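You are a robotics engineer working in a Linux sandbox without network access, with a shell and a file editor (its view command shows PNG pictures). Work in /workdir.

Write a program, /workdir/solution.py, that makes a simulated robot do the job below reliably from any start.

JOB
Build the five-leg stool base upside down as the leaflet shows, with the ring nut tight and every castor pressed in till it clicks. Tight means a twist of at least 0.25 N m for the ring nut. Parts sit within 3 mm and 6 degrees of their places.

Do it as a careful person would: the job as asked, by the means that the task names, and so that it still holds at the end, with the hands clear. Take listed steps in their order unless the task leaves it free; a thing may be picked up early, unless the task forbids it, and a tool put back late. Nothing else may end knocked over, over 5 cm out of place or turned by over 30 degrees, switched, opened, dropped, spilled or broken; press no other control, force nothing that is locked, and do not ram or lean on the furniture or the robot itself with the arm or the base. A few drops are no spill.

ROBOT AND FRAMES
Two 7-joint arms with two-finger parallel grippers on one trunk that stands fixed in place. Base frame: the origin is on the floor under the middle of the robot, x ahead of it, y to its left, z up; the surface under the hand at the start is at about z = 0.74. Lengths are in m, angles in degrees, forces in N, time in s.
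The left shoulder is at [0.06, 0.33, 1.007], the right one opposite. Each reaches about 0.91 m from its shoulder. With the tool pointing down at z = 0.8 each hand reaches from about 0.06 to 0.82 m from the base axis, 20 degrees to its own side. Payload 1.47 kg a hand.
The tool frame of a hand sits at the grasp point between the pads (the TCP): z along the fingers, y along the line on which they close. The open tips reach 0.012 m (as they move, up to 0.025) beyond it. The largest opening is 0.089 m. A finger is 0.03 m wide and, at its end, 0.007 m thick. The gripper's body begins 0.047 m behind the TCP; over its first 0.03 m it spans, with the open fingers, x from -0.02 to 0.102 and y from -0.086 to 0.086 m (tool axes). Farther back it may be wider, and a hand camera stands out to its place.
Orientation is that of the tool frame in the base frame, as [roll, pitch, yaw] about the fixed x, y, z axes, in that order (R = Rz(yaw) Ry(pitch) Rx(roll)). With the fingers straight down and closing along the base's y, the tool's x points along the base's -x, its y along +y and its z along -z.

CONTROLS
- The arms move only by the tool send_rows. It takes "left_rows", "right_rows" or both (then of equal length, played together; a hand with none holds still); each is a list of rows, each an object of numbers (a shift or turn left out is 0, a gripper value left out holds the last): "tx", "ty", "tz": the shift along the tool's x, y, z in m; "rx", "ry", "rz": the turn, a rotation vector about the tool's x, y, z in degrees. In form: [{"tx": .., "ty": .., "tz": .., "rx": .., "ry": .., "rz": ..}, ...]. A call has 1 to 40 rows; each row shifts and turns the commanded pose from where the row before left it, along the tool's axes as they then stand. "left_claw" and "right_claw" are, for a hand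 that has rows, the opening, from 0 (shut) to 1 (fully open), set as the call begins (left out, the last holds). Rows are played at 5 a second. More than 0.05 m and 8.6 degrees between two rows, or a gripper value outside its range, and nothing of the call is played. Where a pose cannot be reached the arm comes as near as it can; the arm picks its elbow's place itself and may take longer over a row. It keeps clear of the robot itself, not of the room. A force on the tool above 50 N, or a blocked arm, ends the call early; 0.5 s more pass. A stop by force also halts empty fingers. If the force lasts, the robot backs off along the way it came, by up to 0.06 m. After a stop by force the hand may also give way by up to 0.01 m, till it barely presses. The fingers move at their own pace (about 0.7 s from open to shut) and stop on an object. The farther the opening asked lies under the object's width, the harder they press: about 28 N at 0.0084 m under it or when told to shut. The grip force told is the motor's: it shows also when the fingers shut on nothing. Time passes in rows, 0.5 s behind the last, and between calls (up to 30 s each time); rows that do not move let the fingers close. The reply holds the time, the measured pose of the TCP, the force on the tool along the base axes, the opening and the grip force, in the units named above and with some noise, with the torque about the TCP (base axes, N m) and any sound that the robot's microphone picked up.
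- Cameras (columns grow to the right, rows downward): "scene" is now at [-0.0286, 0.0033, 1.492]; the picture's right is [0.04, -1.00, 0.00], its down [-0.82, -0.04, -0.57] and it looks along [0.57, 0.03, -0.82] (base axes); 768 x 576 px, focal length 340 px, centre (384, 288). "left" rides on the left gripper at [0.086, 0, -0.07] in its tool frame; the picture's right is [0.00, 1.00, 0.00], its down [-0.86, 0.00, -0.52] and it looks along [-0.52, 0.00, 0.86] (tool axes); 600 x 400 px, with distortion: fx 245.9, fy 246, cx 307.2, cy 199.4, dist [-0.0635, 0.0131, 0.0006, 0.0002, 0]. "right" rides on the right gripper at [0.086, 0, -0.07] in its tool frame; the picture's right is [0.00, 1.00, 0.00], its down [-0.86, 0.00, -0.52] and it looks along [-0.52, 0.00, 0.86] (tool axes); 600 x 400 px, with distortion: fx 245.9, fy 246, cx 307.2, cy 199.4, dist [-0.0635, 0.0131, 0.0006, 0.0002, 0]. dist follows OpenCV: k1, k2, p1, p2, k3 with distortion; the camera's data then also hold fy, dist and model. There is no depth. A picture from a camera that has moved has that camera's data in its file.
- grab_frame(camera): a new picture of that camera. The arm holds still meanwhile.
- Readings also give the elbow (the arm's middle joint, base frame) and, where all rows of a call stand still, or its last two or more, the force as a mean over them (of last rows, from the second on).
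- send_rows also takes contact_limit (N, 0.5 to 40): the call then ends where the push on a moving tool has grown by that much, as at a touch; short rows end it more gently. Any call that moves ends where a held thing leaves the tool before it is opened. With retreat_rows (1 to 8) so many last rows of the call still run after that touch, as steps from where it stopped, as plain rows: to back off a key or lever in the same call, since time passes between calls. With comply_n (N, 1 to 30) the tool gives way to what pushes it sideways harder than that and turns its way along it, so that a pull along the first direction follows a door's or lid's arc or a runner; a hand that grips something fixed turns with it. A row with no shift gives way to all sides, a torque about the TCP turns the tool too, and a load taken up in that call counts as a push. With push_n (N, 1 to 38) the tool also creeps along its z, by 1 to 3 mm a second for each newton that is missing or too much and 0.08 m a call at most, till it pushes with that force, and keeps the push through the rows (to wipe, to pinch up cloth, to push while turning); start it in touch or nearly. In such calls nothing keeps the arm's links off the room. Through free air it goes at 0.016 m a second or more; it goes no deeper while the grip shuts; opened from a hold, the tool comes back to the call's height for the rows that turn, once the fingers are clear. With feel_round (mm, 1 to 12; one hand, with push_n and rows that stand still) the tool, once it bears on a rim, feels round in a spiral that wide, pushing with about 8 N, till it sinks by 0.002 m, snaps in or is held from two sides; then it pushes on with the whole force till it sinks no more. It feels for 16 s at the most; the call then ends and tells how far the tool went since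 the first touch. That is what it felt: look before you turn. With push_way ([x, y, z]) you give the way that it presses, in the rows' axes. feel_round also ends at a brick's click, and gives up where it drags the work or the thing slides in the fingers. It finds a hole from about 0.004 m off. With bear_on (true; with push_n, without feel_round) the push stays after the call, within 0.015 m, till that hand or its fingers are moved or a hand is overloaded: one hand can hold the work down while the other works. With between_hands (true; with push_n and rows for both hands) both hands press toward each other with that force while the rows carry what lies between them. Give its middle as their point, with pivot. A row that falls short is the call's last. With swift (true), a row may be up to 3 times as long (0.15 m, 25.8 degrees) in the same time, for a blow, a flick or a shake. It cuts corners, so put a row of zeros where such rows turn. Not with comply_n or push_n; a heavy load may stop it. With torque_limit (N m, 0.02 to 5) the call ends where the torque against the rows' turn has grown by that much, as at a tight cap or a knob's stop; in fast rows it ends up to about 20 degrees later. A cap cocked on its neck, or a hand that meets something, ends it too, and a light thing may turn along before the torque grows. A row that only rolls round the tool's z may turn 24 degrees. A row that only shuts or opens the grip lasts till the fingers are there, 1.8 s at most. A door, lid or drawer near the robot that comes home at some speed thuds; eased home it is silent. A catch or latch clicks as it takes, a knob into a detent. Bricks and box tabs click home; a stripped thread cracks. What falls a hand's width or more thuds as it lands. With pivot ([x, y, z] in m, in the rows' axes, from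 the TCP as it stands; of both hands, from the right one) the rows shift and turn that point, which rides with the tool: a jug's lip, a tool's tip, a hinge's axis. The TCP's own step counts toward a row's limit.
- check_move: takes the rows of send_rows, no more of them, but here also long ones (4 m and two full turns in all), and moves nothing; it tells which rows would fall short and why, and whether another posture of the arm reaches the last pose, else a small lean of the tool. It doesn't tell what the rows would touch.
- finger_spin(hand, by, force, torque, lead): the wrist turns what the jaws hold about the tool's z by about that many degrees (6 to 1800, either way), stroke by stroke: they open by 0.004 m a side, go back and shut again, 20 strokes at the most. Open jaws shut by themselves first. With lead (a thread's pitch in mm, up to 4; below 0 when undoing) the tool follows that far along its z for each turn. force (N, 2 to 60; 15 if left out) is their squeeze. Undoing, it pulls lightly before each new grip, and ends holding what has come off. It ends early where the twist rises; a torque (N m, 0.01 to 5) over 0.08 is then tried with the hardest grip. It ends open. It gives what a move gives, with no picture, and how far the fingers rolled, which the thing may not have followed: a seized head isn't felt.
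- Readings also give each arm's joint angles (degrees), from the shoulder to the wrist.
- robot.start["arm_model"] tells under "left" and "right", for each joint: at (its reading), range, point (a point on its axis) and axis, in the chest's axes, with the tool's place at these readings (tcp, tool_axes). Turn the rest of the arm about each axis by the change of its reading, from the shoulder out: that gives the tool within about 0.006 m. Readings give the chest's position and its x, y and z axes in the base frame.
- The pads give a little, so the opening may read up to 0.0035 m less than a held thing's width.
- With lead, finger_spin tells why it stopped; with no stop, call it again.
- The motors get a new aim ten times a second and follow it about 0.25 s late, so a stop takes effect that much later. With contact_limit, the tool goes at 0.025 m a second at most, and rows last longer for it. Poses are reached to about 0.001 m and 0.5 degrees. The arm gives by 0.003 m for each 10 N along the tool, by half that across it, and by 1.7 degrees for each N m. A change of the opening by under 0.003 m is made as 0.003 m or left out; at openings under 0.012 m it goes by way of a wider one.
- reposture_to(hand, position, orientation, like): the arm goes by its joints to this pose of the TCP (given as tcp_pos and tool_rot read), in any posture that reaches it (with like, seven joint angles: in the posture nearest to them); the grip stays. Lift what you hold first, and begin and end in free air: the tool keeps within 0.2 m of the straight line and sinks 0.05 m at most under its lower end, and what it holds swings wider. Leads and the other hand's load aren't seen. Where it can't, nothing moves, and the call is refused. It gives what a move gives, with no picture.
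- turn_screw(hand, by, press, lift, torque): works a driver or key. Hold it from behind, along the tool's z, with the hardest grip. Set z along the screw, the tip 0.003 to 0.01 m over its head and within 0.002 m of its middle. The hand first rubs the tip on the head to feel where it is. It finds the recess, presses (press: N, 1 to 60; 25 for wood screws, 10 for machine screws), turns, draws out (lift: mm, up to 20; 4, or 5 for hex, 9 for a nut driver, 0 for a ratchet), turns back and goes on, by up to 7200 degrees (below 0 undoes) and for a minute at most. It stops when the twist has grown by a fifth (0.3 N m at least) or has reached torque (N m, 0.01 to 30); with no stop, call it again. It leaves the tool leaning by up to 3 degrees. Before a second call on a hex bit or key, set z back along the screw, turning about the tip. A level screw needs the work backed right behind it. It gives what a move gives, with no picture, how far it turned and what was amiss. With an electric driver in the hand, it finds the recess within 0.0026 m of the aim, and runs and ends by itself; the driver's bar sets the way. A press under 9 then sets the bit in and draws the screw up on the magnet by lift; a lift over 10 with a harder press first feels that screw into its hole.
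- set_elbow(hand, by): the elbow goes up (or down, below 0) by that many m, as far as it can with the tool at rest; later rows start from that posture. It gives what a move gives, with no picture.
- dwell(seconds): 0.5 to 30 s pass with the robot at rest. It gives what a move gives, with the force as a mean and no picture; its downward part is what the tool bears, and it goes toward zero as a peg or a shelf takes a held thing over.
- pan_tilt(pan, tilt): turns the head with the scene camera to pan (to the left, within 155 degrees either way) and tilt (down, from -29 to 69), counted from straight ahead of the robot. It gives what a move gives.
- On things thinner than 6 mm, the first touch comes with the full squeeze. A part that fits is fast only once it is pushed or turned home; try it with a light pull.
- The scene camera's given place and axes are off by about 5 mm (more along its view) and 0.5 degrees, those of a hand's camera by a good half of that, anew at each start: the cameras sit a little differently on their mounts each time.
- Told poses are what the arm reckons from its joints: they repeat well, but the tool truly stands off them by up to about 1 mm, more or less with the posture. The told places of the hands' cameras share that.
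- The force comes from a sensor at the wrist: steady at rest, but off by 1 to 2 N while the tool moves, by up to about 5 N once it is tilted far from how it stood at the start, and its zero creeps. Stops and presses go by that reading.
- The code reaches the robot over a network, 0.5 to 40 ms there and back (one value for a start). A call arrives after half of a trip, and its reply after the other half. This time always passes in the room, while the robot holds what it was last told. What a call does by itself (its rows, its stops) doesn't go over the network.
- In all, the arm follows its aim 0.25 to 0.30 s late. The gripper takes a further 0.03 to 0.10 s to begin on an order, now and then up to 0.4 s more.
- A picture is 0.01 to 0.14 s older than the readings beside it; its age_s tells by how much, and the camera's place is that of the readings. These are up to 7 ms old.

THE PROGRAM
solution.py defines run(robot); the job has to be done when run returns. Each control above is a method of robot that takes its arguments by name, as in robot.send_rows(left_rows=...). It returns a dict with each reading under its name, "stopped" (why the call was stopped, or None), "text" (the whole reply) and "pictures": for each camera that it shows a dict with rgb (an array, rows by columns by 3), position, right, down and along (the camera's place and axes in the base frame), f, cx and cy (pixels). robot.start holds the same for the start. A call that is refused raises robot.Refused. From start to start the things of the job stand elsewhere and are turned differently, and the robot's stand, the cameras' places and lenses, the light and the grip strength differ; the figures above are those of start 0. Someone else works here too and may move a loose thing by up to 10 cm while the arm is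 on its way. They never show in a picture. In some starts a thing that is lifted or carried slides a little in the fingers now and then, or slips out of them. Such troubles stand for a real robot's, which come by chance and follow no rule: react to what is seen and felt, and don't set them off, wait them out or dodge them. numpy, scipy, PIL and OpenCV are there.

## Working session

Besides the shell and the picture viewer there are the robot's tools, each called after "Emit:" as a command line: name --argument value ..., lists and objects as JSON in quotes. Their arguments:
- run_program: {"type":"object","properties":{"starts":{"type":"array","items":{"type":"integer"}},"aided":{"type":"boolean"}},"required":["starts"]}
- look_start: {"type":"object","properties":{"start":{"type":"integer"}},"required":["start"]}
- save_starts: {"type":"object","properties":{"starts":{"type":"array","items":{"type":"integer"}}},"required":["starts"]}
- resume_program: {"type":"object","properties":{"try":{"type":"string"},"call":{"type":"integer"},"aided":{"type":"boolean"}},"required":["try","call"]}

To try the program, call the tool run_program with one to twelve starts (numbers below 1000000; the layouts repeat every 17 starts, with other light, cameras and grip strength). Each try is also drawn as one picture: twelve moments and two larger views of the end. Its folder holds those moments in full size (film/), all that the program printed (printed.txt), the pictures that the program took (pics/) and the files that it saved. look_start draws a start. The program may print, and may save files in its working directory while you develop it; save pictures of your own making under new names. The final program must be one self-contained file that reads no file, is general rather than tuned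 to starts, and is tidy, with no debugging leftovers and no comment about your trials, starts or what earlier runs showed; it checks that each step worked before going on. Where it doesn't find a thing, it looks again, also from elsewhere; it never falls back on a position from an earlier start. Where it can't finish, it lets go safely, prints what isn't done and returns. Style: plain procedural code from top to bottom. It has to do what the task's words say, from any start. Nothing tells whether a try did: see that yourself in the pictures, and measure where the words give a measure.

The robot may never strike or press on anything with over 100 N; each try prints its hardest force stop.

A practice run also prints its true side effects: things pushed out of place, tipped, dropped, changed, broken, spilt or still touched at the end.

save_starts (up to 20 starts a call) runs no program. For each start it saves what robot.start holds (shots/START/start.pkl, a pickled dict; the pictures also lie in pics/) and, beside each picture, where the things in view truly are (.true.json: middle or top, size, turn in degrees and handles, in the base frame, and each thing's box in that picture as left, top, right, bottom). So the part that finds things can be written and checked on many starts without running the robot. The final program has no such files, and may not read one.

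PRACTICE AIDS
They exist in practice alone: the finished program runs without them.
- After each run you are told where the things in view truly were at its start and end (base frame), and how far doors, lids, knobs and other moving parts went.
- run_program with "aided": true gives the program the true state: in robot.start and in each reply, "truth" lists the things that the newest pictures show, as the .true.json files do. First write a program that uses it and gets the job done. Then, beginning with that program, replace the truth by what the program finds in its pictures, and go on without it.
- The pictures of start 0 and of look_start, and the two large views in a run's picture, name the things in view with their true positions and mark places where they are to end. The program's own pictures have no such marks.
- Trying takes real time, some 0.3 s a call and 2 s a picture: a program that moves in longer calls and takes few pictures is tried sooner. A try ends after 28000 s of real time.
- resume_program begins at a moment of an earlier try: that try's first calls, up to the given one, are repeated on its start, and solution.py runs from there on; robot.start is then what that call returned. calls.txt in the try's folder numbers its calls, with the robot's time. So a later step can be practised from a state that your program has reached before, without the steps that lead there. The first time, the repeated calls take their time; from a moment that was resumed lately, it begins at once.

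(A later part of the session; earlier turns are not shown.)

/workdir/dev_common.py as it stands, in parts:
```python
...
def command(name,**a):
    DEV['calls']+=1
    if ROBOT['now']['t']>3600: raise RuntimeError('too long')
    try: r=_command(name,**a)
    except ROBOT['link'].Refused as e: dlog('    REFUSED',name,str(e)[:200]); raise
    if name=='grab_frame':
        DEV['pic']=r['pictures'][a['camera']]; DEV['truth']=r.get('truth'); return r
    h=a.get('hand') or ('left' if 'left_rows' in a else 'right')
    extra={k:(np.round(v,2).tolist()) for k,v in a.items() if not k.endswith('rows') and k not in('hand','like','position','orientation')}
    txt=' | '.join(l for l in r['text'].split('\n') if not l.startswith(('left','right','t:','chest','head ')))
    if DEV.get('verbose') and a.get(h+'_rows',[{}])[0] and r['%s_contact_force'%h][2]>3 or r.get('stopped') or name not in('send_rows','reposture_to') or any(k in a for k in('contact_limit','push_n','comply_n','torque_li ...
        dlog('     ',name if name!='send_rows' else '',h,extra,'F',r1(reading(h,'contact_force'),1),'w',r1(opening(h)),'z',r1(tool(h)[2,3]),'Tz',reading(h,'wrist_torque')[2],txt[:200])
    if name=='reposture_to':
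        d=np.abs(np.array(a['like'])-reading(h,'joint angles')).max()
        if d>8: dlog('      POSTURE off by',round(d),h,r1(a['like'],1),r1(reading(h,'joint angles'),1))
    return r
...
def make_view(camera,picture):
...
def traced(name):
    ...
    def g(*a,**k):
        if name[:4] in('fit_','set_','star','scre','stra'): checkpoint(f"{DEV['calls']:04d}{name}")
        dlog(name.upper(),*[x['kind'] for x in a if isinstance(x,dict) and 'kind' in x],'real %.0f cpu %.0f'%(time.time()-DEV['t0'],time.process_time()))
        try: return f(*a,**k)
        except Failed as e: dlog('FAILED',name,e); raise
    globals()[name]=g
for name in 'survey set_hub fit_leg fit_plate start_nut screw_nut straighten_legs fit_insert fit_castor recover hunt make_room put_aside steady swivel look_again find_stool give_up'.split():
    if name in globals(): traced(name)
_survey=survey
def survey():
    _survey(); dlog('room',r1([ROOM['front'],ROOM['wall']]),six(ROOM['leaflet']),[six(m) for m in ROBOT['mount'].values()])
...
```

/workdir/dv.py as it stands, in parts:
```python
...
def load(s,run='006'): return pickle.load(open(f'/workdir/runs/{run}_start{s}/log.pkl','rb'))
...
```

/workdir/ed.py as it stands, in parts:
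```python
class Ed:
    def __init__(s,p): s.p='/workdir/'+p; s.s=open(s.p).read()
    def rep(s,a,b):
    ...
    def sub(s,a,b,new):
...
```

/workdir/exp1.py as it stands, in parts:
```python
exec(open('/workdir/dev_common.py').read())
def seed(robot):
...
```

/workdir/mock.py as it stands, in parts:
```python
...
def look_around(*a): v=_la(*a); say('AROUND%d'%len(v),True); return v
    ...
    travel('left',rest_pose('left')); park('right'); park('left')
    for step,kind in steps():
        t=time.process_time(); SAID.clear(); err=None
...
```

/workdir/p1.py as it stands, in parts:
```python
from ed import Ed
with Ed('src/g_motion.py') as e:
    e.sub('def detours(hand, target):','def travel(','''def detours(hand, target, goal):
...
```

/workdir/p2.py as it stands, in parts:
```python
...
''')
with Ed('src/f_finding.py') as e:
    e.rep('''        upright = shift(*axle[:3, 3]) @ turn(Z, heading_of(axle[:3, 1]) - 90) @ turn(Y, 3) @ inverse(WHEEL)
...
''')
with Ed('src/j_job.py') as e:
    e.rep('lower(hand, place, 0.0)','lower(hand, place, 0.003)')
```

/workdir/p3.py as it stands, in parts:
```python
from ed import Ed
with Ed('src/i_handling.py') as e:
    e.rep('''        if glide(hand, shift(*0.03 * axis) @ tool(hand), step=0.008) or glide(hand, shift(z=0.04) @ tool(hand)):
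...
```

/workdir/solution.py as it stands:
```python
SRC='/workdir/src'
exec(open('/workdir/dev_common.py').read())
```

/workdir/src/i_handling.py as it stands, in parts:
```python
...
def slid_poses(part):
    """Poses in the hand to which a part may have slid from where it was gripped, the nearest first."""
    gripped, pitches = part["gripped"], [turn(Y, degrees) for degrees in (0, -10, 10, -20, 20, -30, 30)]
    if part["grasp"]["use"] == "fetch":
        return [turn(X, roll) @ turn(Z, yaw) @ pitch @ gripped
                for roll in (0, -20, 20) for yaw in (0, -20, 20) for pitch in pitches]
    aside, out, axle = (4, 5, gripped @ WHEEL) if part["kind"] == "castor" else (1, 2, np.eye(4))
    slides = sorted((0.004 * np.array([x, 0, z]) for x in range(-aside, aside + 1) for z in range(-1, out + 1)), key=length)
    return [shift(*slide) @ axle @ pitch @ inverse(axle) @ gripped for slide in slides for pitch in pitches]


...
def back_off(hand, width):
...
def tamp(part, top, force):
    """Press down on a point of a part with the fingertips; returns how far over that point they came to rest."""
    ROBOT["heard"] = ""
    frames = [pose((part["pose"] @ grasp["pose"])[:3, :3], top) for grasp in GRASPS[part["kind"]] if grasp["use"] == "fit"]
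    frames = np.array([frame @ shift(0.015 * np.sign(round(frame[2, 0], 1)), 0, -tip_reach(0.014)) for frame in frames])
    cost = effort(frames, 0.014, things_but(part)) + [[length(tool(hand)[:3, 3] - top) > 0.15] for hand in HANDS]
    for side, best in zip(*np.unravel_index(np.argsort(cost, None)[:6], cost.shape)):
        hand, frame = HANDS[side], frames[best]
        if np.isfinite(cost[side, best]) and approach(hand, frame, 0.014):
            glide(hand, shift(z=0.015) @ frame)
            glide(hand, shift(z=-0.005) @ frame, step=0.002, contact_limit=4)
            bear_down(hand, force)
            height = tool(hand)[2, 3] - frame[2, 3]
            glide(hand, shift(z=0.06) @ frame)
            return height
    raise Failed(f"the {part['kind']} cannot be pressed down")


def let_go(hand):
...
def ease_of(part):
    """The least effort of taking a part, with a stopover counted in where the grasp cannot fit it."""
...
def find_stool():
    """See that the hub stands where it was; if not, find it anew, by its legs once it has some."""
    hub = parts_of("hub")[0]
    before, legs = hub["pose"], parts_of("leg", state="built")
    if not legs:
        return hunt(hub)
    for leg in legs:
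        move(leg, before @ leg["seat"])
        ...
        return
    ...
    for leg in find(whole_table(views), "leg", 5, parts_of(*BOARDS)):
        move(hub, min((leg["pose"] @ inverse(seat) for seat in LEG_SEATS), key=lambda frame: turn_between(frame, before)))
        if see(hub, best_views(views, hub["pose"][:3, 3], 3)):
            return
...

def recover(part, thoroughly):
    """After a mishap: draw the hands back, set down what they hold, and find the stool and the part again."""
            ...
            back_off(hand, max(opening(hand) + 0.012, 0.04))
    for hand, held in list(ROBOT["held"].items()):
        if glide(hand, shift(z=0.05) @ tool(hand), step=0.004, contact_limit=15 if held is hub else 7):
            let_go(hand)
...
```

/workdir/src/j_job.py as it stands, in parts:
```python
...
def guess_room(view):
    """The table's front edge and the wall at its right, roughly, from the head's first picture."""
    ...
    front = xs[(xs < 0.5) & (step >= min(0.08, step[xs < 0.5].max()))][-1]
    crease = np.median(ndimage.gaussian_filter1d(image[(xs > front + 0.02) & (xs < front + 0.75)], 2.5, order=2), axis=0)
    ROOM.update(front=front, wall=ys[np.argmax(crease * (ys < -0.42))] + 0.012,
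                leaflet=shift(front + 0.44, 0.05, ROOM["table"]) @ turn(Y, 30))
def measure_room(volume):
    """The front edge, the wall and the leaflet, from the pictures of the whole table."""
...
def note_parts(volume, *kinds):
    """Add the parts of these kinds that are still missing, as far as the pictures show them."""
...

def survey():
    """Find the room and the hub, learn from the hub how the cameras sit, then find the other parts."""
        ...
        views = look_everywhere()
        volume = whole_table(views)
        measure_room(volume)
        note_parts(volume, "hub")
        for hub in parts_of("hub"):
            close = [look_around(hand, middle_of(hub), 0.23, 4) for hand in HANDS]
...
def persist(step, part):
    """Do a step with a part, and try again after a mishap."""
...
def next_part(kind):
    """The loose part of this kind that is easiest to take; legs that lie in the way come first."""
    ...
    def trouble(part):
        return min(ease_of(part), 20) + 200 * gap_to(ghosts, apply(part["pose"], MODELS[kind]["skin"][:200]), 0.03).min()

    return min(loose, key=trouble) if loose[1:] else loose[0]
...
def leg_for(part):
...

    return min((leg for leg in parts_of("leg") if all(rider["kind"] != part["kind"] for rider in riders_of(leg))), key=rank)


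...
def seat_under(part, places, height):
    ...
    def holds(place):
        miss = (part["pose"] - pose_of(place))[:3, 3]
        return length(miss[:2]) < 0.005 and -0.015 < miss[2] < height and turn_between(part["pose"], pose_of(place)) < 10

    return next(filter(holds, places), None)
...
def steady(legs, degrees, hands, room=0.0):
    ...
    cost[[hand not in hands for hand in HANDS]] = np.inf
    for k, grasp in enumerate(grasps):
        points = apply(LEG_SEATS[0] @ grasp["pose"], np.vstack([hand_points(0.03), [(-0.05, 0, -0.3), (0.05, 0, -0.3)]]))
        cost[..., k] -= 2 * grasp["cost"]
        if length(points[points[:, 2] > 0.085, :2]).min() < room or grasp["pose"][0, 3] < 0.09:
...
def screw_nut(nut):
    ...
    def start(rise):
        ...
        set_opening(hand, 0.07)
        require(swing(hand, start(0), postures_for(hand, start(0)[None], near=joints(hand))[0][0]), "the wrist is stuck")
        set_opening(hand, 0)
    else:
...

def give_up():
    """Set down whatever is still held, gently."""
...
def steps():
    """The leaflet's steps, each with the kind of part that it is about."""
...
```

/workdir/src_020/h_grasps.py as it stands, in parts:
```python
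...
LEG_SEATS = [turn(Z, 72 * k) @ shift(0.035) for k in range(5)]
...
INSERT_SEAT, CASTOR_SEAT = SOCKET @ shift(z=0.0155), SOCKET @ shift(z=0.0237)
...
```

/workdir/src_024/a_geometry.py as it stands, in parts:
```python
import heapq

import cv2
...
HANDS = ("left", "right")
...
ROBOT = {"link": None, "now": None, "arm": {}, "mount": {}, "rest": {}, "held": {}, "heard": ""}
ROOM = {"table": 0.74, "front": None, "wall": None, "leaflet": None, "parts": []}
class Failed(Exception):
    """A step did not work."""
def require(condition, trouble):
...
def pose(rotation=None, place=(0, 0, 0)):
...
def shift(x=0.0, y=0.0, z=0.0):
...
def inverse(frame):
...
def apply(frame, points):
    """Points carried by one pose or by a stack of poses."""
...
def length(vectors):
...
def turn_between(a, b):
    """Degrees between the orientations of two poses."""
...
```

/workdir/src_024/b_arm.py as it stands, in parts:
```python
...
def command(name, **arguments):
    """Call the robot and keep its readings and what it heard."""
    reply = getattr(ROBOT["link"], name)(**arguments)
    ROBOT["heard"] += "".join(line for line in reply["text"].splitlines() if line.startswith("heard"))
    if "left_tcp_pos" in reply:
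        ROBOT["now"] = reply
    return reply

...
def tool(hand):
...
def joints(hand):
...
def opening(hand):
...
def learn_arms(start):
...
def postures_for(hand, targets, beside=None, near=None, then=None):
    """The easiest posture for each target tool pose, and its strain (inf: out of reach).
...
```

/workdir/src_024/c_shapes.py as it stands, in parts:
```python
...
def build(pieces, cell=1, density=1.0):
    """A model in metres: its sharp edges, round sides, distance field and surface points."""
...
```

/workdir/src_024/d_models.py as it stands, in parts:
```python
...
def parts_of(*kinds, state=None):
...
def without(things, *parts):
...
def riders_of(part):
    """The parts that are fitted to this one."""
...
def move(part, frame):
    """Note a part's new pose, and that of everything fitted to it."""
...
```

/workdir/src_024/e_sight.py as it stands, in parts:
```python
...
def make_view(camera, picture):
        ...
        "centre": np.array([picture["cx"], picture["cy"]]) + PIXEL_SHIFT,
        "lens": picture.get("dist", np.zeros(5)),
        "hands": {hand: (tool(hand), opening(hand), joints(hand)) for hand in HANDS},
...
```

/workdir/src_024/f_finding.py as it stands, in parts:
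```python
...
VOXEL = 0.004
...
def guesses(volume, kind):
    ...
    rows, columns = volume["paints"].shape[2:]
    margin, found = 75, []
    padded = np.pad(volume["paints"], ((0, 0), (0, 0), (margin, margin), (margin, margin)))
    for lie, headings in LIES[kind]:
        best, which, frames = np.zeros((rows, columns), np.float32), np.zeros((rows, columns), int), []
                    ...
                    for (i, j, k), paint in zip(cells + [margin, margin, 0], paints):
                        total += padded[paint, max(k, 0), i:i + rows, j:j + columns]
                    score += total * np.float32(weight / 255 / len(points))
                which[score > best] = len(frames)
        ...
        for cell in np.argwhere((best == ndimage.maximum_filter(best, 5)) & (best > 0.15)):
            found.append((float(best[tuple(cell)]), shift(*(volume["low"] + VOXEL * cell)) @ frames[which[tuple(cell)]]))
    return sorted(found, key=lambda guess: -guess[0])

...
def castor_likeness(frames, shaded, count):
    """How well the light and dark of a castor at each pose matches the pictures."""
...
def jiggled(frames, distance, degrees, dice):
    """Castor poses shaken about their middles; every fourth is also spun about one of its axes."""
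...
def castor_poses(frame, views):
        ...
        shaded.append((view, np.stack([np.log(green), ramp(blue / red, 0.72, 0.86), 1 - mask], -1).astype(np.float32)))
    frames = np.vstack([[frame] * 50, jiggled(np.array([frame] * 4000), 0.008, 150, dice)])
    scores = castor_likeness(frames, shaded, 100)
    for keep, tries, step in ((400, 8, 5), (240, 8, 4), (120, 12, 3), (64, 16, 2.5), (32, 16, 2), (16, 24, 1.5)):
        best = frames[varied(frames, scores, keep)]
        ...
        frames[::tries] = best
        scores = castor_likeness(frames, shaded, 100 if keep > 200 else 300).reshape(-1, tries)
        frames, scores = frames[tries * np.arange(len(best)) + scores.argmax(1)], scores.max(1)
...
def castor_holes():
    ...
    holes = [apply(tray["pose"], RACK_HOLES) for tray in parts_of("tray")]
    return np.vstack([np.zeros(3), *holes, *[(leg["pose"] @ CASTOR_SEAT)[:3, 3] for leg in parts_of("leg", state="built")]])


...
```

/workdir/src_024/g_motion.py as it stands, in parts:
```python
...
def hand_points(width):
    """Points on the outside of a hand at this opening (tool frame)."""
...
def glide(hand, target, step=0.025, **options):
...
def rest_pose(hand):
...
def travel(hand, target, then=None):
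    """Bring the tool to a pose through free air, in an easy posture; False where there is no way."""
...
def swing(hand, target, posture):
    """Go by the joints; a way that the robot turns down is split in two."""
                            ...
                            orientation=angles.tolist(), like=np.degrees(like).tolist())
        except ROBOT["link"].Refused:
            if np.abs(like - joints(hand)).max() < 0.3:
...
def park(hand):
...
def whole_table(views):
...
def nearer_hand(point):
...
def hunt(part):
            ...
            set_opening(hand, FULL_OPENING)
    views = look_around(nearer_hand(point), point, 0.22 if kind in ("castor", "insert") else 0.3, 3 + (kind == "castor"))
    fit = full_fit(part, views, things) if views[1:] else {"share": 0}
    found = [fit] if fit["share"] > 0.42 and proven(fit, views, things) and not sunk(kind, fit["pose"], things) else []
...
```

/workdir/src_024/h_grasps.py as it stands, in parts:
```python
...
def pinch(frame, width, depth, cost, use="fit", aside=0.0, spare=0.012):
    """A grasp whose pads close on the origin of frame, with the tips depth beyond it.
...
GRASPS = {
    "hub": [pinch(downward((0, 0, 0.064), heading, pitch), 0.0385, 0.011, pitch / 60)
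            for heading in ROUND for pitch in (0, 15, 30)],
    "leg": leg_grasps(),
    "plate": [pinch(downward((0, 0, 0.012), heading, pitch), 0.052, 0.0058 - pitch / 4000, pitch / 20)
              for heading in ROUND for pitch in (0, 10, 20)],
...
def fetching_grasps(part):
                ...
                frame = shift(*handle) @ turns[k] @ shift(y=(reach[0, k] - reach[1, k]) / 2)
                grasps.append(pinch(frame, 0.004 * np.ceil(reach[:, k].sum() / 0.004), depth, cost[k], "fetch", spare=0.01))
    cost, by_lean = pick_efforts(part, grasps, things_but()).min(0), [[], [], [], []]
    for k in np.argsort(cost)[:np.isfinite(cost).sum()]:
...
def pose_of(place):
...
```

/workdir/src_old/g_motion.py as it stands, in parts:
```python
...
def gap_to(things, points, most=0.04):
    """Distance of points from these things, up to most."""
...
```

View /tmp/m.png

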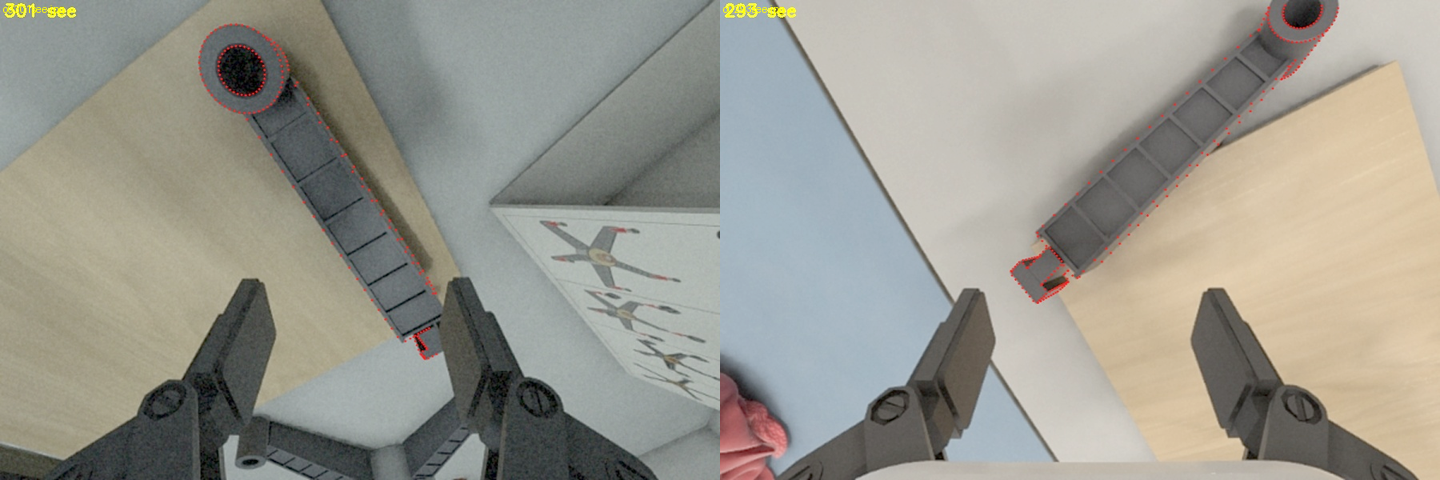

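```bash
cd /workdir && python -c "
import numpy,pickle; print(numpy.__version__); s=pickle.load(open('shots/0/start.pkl','rb')); p=s['pictures']['left']; print({k:type(v) for k,v in p.items()})"
cat > /tmp/e2.py <<'EOF'
import sys; sys.path.insert(0,'/workdir')
from ed import Ed
with Ed('src/f_finding.py') as e:
    e.rep('''    margin, found = 75, []
    padded = np.pad(volume["paints"], ((0, 0), (0, 0), (margin, margin), (margin, margin)))
''','''    margin, found = 75, []
    padded = {}
''')
    e.rep('''                        total += padded[paint, max(k, 0), i:i + rows, j:j + columns]
''','''                        if (paint, k) not in padded:
                            padded[paint, k] = np.pad(volume["paints"][paint, max(k, 0)], margin)
                        total += padded[paint, k][i:i + rows, j:j + columns]
''')
    e.rep('''    margin, found = 75, []
    padded = {}
''','''    margin, padded, found = 75, {}, []
''')
    e.rep('''    frames = np.vstack([[frame] * 50, jiggled(np.array([frame] * 4000), 0.008, 150, dice)])
    scores = castor_likeness(frames, shaded, 100)
''','''
    def rated(frames, count):
        return np.concatenate([castor_likeness(some, shaded, count) for some in np.array_split(frames, 6)])

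    frames = np.vstack([[frame] * 50, jiggled(np.array([frame] * 4000), 0.008, 150, dice)])
    scores = rated(frames, 100)
''')
    e.rep('''scores = castor_likeness(frames, shaded, 100 if keep > 200 else 300).reshape(-1, tries)''','''scores = rated(frames, 100 if keep > 200 else 300).reshape(-1, tries)''')
with Ed('src/j_job.py') as e:
    e.rep('''        volume = whole_table(views)
        measure_room(volume)
        note_parts(volume, "hub")
''','''        find_room_and_hub(whole_table(views))
''')
    e.rep('''def survey():''','''def survey():''')
EOF
sed -n '/^def measure_room/,/^def note_parts/p' src/j_job.py | head -5
```

```text
2.3.5
{'position': <class 'numpy.ndarray'>, 'right': <class 'numpy.ndarray'>, 'down': <class 'numpy.ndarray'>, 'along': <class 'numpy.ndarray'>, 'f': <class 'float'>, 'cx': <class 'float'>, 'cy': <class 'float'>, 'fy': <class 'float'>, 'dist': <class 'numpy.ndarray'>, 'model': <class 'str'>, 'age_s': <class 'float'>, 'rgb': <class 'numpy.ndarray'>}
def measure_room(volume):
    """The front edge, the wall and the leaflet, from the pictures of the whole table."""
    edges = volume["paints"][PAINTS.index("edge"), 0]
    xs, ys = (low + VOXEL * np.arange(size) for low, size in zip(volume["low"], edges.shape))
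    across = np.median(edges[:, (ys > -0.2) & (ys < 0.4)], 1) * (np.abs(xs - ROOM["front"]) < 0.03)
```

```bash
cd /workdir && python - <<'EOF'
s=open('/tmp/e2.py').read()
i=s.index("with Ed('src/j_job.py')")
s=s[:i]+'''with Ed('src/j_job.py') as e:
    e.rep("""        note_parts(volume, "hub")
""","""        note_parts(volume, "hub")
        del volume
""")
with Ed('src/e_sight.py') as e:
    e.rep('''+"'''"+'''"lens": picture.get("dist", np.zeros(5)),'''+"''','''"+'''"lens": [float(value) for value in picture.get("dist", np.zeros(5))],'''+"''')\n"
exec(s)
EOF
OMP_NUM_THREADS=1 python /tmp/mem2.py; git diff --stat 2>/dev/null; diff -r src src_024 | grep -c '^[<>]'
```

```text
load peak 248 now 175 traced [49, 132]
{'hub': 5, 'leg': 2, 'plate': 1, 'nut': 0, 'insert': 0, 'castor': 1, 'tray': 3, 'board': 1, 'leaflet': 1}
views 21 peak 248 now 235 traced [124, 130]
paints peak 306 now 291 traced [164, 198]
volume peak 323 now 323 traced [177, 209]
(7, 28, 200, 352)
tray peak 323 now 323 traced [177, 182]
board peak 323 now 323 traced [177, 179]
hub peak 323 now 323 traced [177, 177]
plate peak 323 now 323 traced [177, 182]
nut peak 323 now 323 traced [177, 183]
leg peak 323 now 324 traced [177, 186]
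insert peak 323 now 324 traced [177, 183]
castor peak 324 now 324 traced [177, 209]
site peak 364 now 365 traced [177, 244]
54
```

```bash
cd /workdir && cat > /tmp/e3.py <<'EOF'
import sys; sys.path.insert(0,'/workdir')
from ed import Ed
with Ed('src/a_geometry.py') as e:
    e.rep('import heapq\n','''"""Build the five-leg stool base upside down: hub, legs, plate, ring nut, socket inserts, castors.

Things are found by fitting solid models to the cameras' pictures. Each part is taken with a planned
grasp, lined up over its seat by the hand's camera, fitted by touch and checked; after a mishap the
hands draw back, the things are found anew and the step is done again.

Poses are 4 x 4 matrices in the base frame; lengths are in metres and angles in degrees unless noted.
"""

import heapq
''')
with Ed('src/b_arm.py') as e:
    e.rep('''    reply = getattr(ROBOT["link"], name)(**arguments)
''','''    try:
        reply = getattr(ROBOT["link"], name)(**arguments)
    except ROBOT["link"].Refused as reason:
        raise Failed(f"the robot turned down a move ({reason})") from reason
''')
with Ed('src/g_motion.py') as e:
    e.rep('''        except ROBOT["link"].Refused:''','''        except Failed:''')
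with Ed('src/i_handling.py') as e:
    e.sub('def recover(','    for hand, held in list(ROBOT["held"].items()):\n        if glide','''def draw_back():
    """Note what has slipped out of a hand, and take the hands that carry nothing away from the work."""
    command("dwell", seconds=1)
    for hand in HANDS:
        if hand in ROBOT["held"] and opening(hand) < 0.005:
            held = ROBOT["held"].pop(hand)
            held["pose"] = tool(hand) @ held["in_hand"]
        if hand not in ROBOT["held"] and tool(hand)[2, 3] < ROOM["table"] + 0.2:
            back_off(hand, max(opening(hand) + 0.012, 0.04))


def recover(part, thoroughly):
    """After a mishap: draw the hands back, set down what they hold, and find the stool and the part again."""
    hub, lost = parts_of("hub")[0], [part] + without(ROBOT["held"].values(), part)
    draw_back()
''')
with Ed('src/j_job.py') as e:
    e.sub('def give_up(',None,'''# ---------------------------------------------------------------- the job

STEPS = ([(set_hub, "hub")] + [(fit_leg, "leg")] * 5 + [(fit_plate, "plate"), (start_nut, "nut"), (screw_nut, "nut")]
         + [(straighten_legs, "hub")] + [(fit_insert, "insert")] * 5 + [(fit_castor, "castor")] * 5
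         + [(straighten_legs, "hub")])


def begin(robot):
    ROBOT.update(link=robot, now=robot.start, mount={camera: np.eye(4) for camera in (*HANDS, "scene")})
    learn_arms(robot.start)
    guess_room(make_view("scene", robot.start["pictures"]["scene"]))
    travel("left", rest_pose("left"))
    park("right")
    park("left")


def finish():
    """Gently set down whatever is still held, and bring both hands clear."""
    draw_back()
    for hand in list(ROBOT["held"]):
        glide(hand, shift(z=ROOM["table"] - tool(hand)[2, 3]) @ tool(hand), step=0.005, contact_limit=4)
        let_go(hand)
    for hand in HANDS:
        travel(hand, rest_pose(hand))


def run(robot):
    to_do = list(STEPS)
    try:
        begin(robot)
        survey()
        while to_do:
            step, kind = to_do[0]
            persist(step, next_part(kind))
            to_do.pop(0)
        print("The stool base is built.")
    except (Failed, ValueError, IndexError) as trouble:
        print(f"Stopped: {trouble}. Not done: {', '.join(step.__name__.replace('_', ' ') for step, _ in to_do)}.")
    try:
        finish()
    except Failed as trouble:
        print(f"The hands are not clear: {trouble}.")
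''')
EOF
python /tmp/e3.py && python - <<'EOF'
s=open('/workdir/dev_common.py').read()
s=s.replace("except ROBOT['link'].Refused as e:","except Failed as e:").replace("find_stool give_up","find_stool finish")
s=s.replace("_survey=survey\n","STEPS=[(globals()[f.__name__],k) for f,k in STEPS]\n_survey=survey\n")
open('/workdir/dev_common.py','w').write(s)
s=open('/workdir/mock.py').read()
s=s.replace("for step,kind in steps():","for step,kind in [(globals()[f.__name__],k) for f,k in STEPS]:")
open('/workdir/mock.py','w').write(s)
EOF
cat > build.py <<'EOF'
import glob,ast,sys
src='\n\n'.join(open(f).read().rstrip('\n')+'\n' for f in sorted(glob.glob('/workdir/src/[a-z]_*.py')))
open(sys.argv[1] if sys.argv[1:] else '/workdir/final.py','w').write(src)
tree=ast.parse(src); used={n.id for n in ast.walk(tree) if isinstance(n,ast.Name) and isinstance(n.ctx,ast.Load)}
defs=[n.name for n in tree.body if isinstance(n,(ast.FunctionDef,ast.ClassDef))]+[t.id for n in tree.body if isinstance(n,ast.Assign) for x in n.targets for t in ast.walk(x) if isinstance(t,ast.Name)]
print('unused',[d for d in defs if d not in used],'dups',{d for d in defs if defs.count(d)>1},'lines',src.count('\n'),'longest',max(map(len,src.split('\n'))), 'over120',sum(len(l)>120 for l in src.split('\n')))
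for f in ast.walk(tree):
    if isinstance(f,ast.FunctionDef):
        loads={n.id for n in ast.walk(f) if isinstance(n,ast.Name) and isinstance(n.ctx,ast.Load)}
        st={n.id for n in ast.walk(f) if isinstance(n,ast.Name) and isinstance(n.ctx,ast.Store)}|{a.arg for a in f.args.args}
        if st-loads-{'_'}: print(f.name,st-loads-{'_'})
EOF
python build.py; awk 'length>120{print FILENAME": "FNR": "length}' src/*.py
```

```text
unused ['run'] dups set() lines 2402 longest 124 over120 13
src/f_finding.py: 169: 121
src/f_finding.py: 286: 124
src/g_motion.py: 207: 121
src/h_grasps.py: 131: 124
src/i_handling.py: 54: 124
src/i_handling.py: 231: 123
src/i_handling.py: 321: 122
src/j_job.py: 13: 121
src/j_job.py: 128: 121
src/j_job.py: 147: 124
src/j_job.py: 176: 121
src/j_job.py: 233: 121
src/j_job.py: 270: 121
```

```bash
cd /workdir && head -c 1500 runs/025_start117/calls.txt; ls runs/025_start117/pics | head -8; ls runs/025_start117/pics | wc -l; cat runs/025_start117/pics/$(ls runs/025_start117/pics | grep json | head -1) | head -c 600
```

```text
1 3.2 s reposture_to
2 6.7 s reposture_to
3 8.6 s reposture_to
4 10.2 s send_rows
5 10.2 s grab_frame
6 11.9 s reposture_to
7 12.6 s send_rows
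8 12.6 s grab_frame
9 14.9 s reposture_to
10 15.6 s send_rows
11 15.7 s grab_frame
12 17.5 s reposture_to
13 18.2 s send_rows
14 18.2 s grab_frame
15 20.5 s reposture_to
16 21.3 s send_rows
17 21.3 s grab_frame
18 23.6 s reposture_to
19 25.6 s reposture_to
20 27.1 s send_rows
21 27.1 s grab_frame
22 29.9 s reposture_to
23 30.6 s send_rows
24 30.7 s grab_frame
25 32.3 s reposture_to
26 33.1 s send_rows
27 33.1 s grab_frame
28 35.8 s reposture_to
29 36.5 s send_rows
30 36.6 s grab_frame
31 39.0 s reposture_to
32 39.8 s send_rows
33 39.8 s grab_frame
34 41.4 s reposture_to
35 42.2 s send_rows
36 42.2 s grab_frame
37 44.6 s reposture_to
38 45.3 s send_rows
39 45.3 s grab_frame
40 47.8 s reposture_to
41 47.8 s grab_frame
42 55.2 s reposture_to
43 56.8 s send_rows
44 56.8 s grab_frame
45 59.2 s reposture_to
46 60.0 s send_rows
47 60.0 s grab_frame
48 62.4 s reposture_to
49 63.2 s send_rows
50 63.2 s grab_frame
51 65.2 s reposture_to
52 66.0 s send_rows
53 66.0 s grab_frame
54 69.9 s reposture_to
55 72.4 s reposture_to
56 73.9 s send_rows
57 73.9 s grab_frame
58 76.3 s reposture_to
59 77.1 s send_rows
60 77.1 s grab_frame
61 79.5 s reposture_to
62 80.2 s send_rows
63 80.2 s grab_frame
64 83.5 s reposture_to
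65 84.3 s send_rows
66 84.3 s grab_frame
67 86.6 s reposture_to
68 88.5 s reposture_to
69 90.0 s send_rows
70 90.1 s grab_frame
71 91.7 s000_left.json
000_left.png
000_right.json
000_right.png
000_scene.json
000_scene.png
006_left.json
006_left.png
418
{"position": [0.3139, 0.2316, 1.1425], "right": [-0.0006, 1.0, 0.0002], "down": [0.8557, 0.0004, 0.5174], "along": [0.5174, 0.0005, -0.8557], "f": 245.9, "cx": 307.2, "cy": 199.4, "fy": 246.0, "dist": [-0.0635, 0.0131, 0.0006, 0.0002, 0], "model": "radial", "age_s": 0.054}
```

```bash
cd /workdir && cat > /tmp/e4.py <<'EOF'
import sys; sys.path.insert(0,'/workdir')
from ed import Ed
with Ed('src/f_finding.py') as e:
    e.rep('''            found.append((float(best[tuple(cell)]), shift(*(volume["low"] + VOXEL * cell)) @ frames[which[tuple(cell)]]))
''','''            frame = shift(*(volume["low"] + VOXEL * cell)) @ frames[which[tuple(cell)]]
            found.append((float(best[tuple(cell)]), frame))
''')
    e.rep('''    return np.vstack([np.zeros(3), *holes, *[(leg["pose"] @ CASTOR_SEAT)[:3, 3] for leg in parts_of("leg", state="built")]])
''','''    holes += [(leg["pose"] @ CASTOR_SEAT)[:3, 3] for leg in parts_of("leg", state="built")]
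    return np.vstack([np.zeros(3), *holes])
''')
with Ed('src/g_motion.py') as e:
    e.rep('''    views = look_around(nearer_hand(point), point, 0.22 if kind in ("castor", "insert") else 0.3, 3 + (kind == "castor"))
''','''    distance = 0.22 if kind in ("castor", "insert") else 0.3
    views = look_around(nearer_hand(point), point, distance, 4 if kind == "castor" else 3)
''')
with Ed('src/h_grasps.py') as e:
    e.rep('''                grasps.append(pinch(frame, 0.004 * np.ceil(reach[:, k].sum() / 0.004), depth, cost[k], "fetch", spare=0.01))
''','''                width = 0.004 * np.ceil(reach[:, k].sum() / 0.004)
                grasps.append(pinch(frame, width, depth, cost[k], "fetch", spare=0.01))
''')
with Ed('src/i_handling.py') as e:
    e.rep('''    slides = sorted((0.004 * np.array([x, 0, z]) for x in range(-aside, aside + 1) for z in range(-1, out + 1)), key=length)
    return [shift(*slide) @ axle @ pitch @ inverse(axle) @ gripped for slide in slides for pitch in pitches]
''','''    slides = [0.004 * np.array([x, 0, z]) for x in range(-aside, aside + 1) for z in range(-1, out + 1)]
    return [shift(*slide) @ axle @ pitch @ inverse(axle) @ gripped
            for slide in sorted(slides, key=length) for pitch in pitches]
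''')
    e.rep('''    frames = [pose((part["pose"] @ grasp["pose"])[:3, :3], top) for grasp in GRASPS[part["kind"]] if grasp["use"] == "fit"]
''','''    grasps = [grasp for grasp in GRASPS[part["kind"]] if grasp["use"] == "fit"]
    frames = [pose((part["pose"] @ grasp["pose"])[:3, :3], top) for grasp in grasps]
''')
    e.rep('''        move(hub, min((leg["pose"] @ inverse(seat) for seat in LEG_SEATS), key=lambda frame: turn_between(frame, before)))
''','''        frames = [leg["pose"] @ inverse(seat) for seat in LEG_SEATS]
        move(hub, min(frames, key=lambda frame: turn_between(frame, before)))
''')
with Ed('src/j_job.py') as e:
    e.rep('''    crease = np.median(ndimage.gaussian_filter1d(image[(xs > front + 0.02) & (xs < front + 0.75)], 2.5, order=2), axis=0)
''','''    table = image[(xs > front + 0.02) & (xs < front + 0.75)]
    crease = np.median(ndimage.gaussian_filter1d(table, 2.5, order=2), axis=0)
''')
    e.rep('''        return min(ease_of(part), 20) + 200 * gap_to(ghosts, apply(part["pose"], MODELS[kind]["skin"][:200]), 0.03).min()
''','''        skin = apply(part["pose"], MODELS[kind]["skin"][:200])
        return min(ease_of(part), 20) + 200 * gap_to(ghosts, skin, 0.03).min()
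''')
    e.rep('''    return min((leg for leg in parts_of("leg") if all(rider["kind"] != part["kind"] for rider in riders_of(leg))), key=rank)
''','''    free = [leg for leg in parts_of("leg") if all(rider["kind"] != part["kind"] for rider in riders_of(leg))]
    return min(free, key=rank)
''')
    e.rep('''        return length(miss[:2]) < 0.005 and -0.015 < miss[2] < height and turn_between(part["pose"], pose_of(place)) < 10
''','''        in_line = length(miss[:2]) < 0.005 and turn_between(part["pose"], pose_of(place)) < 10
        return in_line and -0.015 < miss[2] < height
''')
    e.rep('''        points = apply(LEG_SEATS[0] @ grasp["pose"], np.vstack([hand_points(0.03), [(-0.05, 0, -0.3), (0.05, 0, -0.3)]]))
''','''        points = apply(LEG_SEATS[0] @ grasp["pose"], hand_and_wrist)
''')
    e.rep('''    for k, grasp in enumerate(grasps):
        points''','''    hand_and_wrist = np.vstack([hand_points(0.03), [(-0.05, 0, -0.3), (0.05, 0, -0.3)]])
    for k, grasp in enumerate(grasps):
        points''')
    e.rep('''        require(swing(hand, start(0), postures_for(hand, start(0)[None], near=joints(hand))[0][0]), "the wrist is stuck")
''','''        wound_back = postures_for(hand, start(0)[None], near=joints(hand))[0][0]
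        require(swing(hand, start(0), wound_back), "the wrist is stuck")
''')
EOF
python /tmp/e4.py && python build.py && cp solution.py stub.py && (OMP_NUM_THREADS=1 timeout 500 python mock.py 9 > /tmp/m9.txt & OMP_NUM_THREADS=1 timeout 500 python t10.py 3 > /tmp/m3.txt; wait); cat /tmp/m9.txt /tmp/m3.txt | cut -c1-250
```

```text
unused ['run'] dups set() lines 2415 longest 120 over120 0
===== 9
  fit_leg Lpass[.59 .35]c1.0 l2 ->left[ .37 -.05]l45 c5.6 Rfit[ .37 -.05]c.0 l45 ->hub[.5 .04]l0 c.0 cpu 12
  fit_castor Rfit[ .44 -.43]c1.7 l27 ->leg[.65 .22]l30 c.0 AROUND2 ->leg[.65 .22]l30 c.0 cpu 24
  fit_castor Rfit[ .27 -.42]c.8 l3 ->leg[.37 .28]l0 c.0 cpu 24
  fit_castor AROUND4 Rfit[ .53 -.47]c1.2 l8 ->leg[.24 .03]l0 c.0 cpu 2
  fit_castor AROUND4 Rfetch[ .64 -.51]c2.6 l15 ->table[ .58 -.08]l15 c11.5 AROUND4 Rcarry[ .58 -.08]c1.0 l45 ->leg[ .43 -.17]l45 c4.4 Rfit[ .43 -.17]c.2 l15 swivel 0 cpu 28
  total cpu 115 rows 275 swings 93 rad 155
3 [True, True, True] front 0.326 wall -0.569 cpu 65
    H .41F | P .60F | N .61 | L .61F .59F .59F .57F .56F | I .63F .55F(-1,0,4) .57F .57F .59F | C .55F .54F? .51F .48? .43(0,-3,0)
```

```bash
cd /workdir && cp final.py solution.py && cp -r src src_026
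python -c "import ast;ast.parse(open('solution.py').read())"; wc solution.py
```

```text
  2415  14478 115863 solution.py
```

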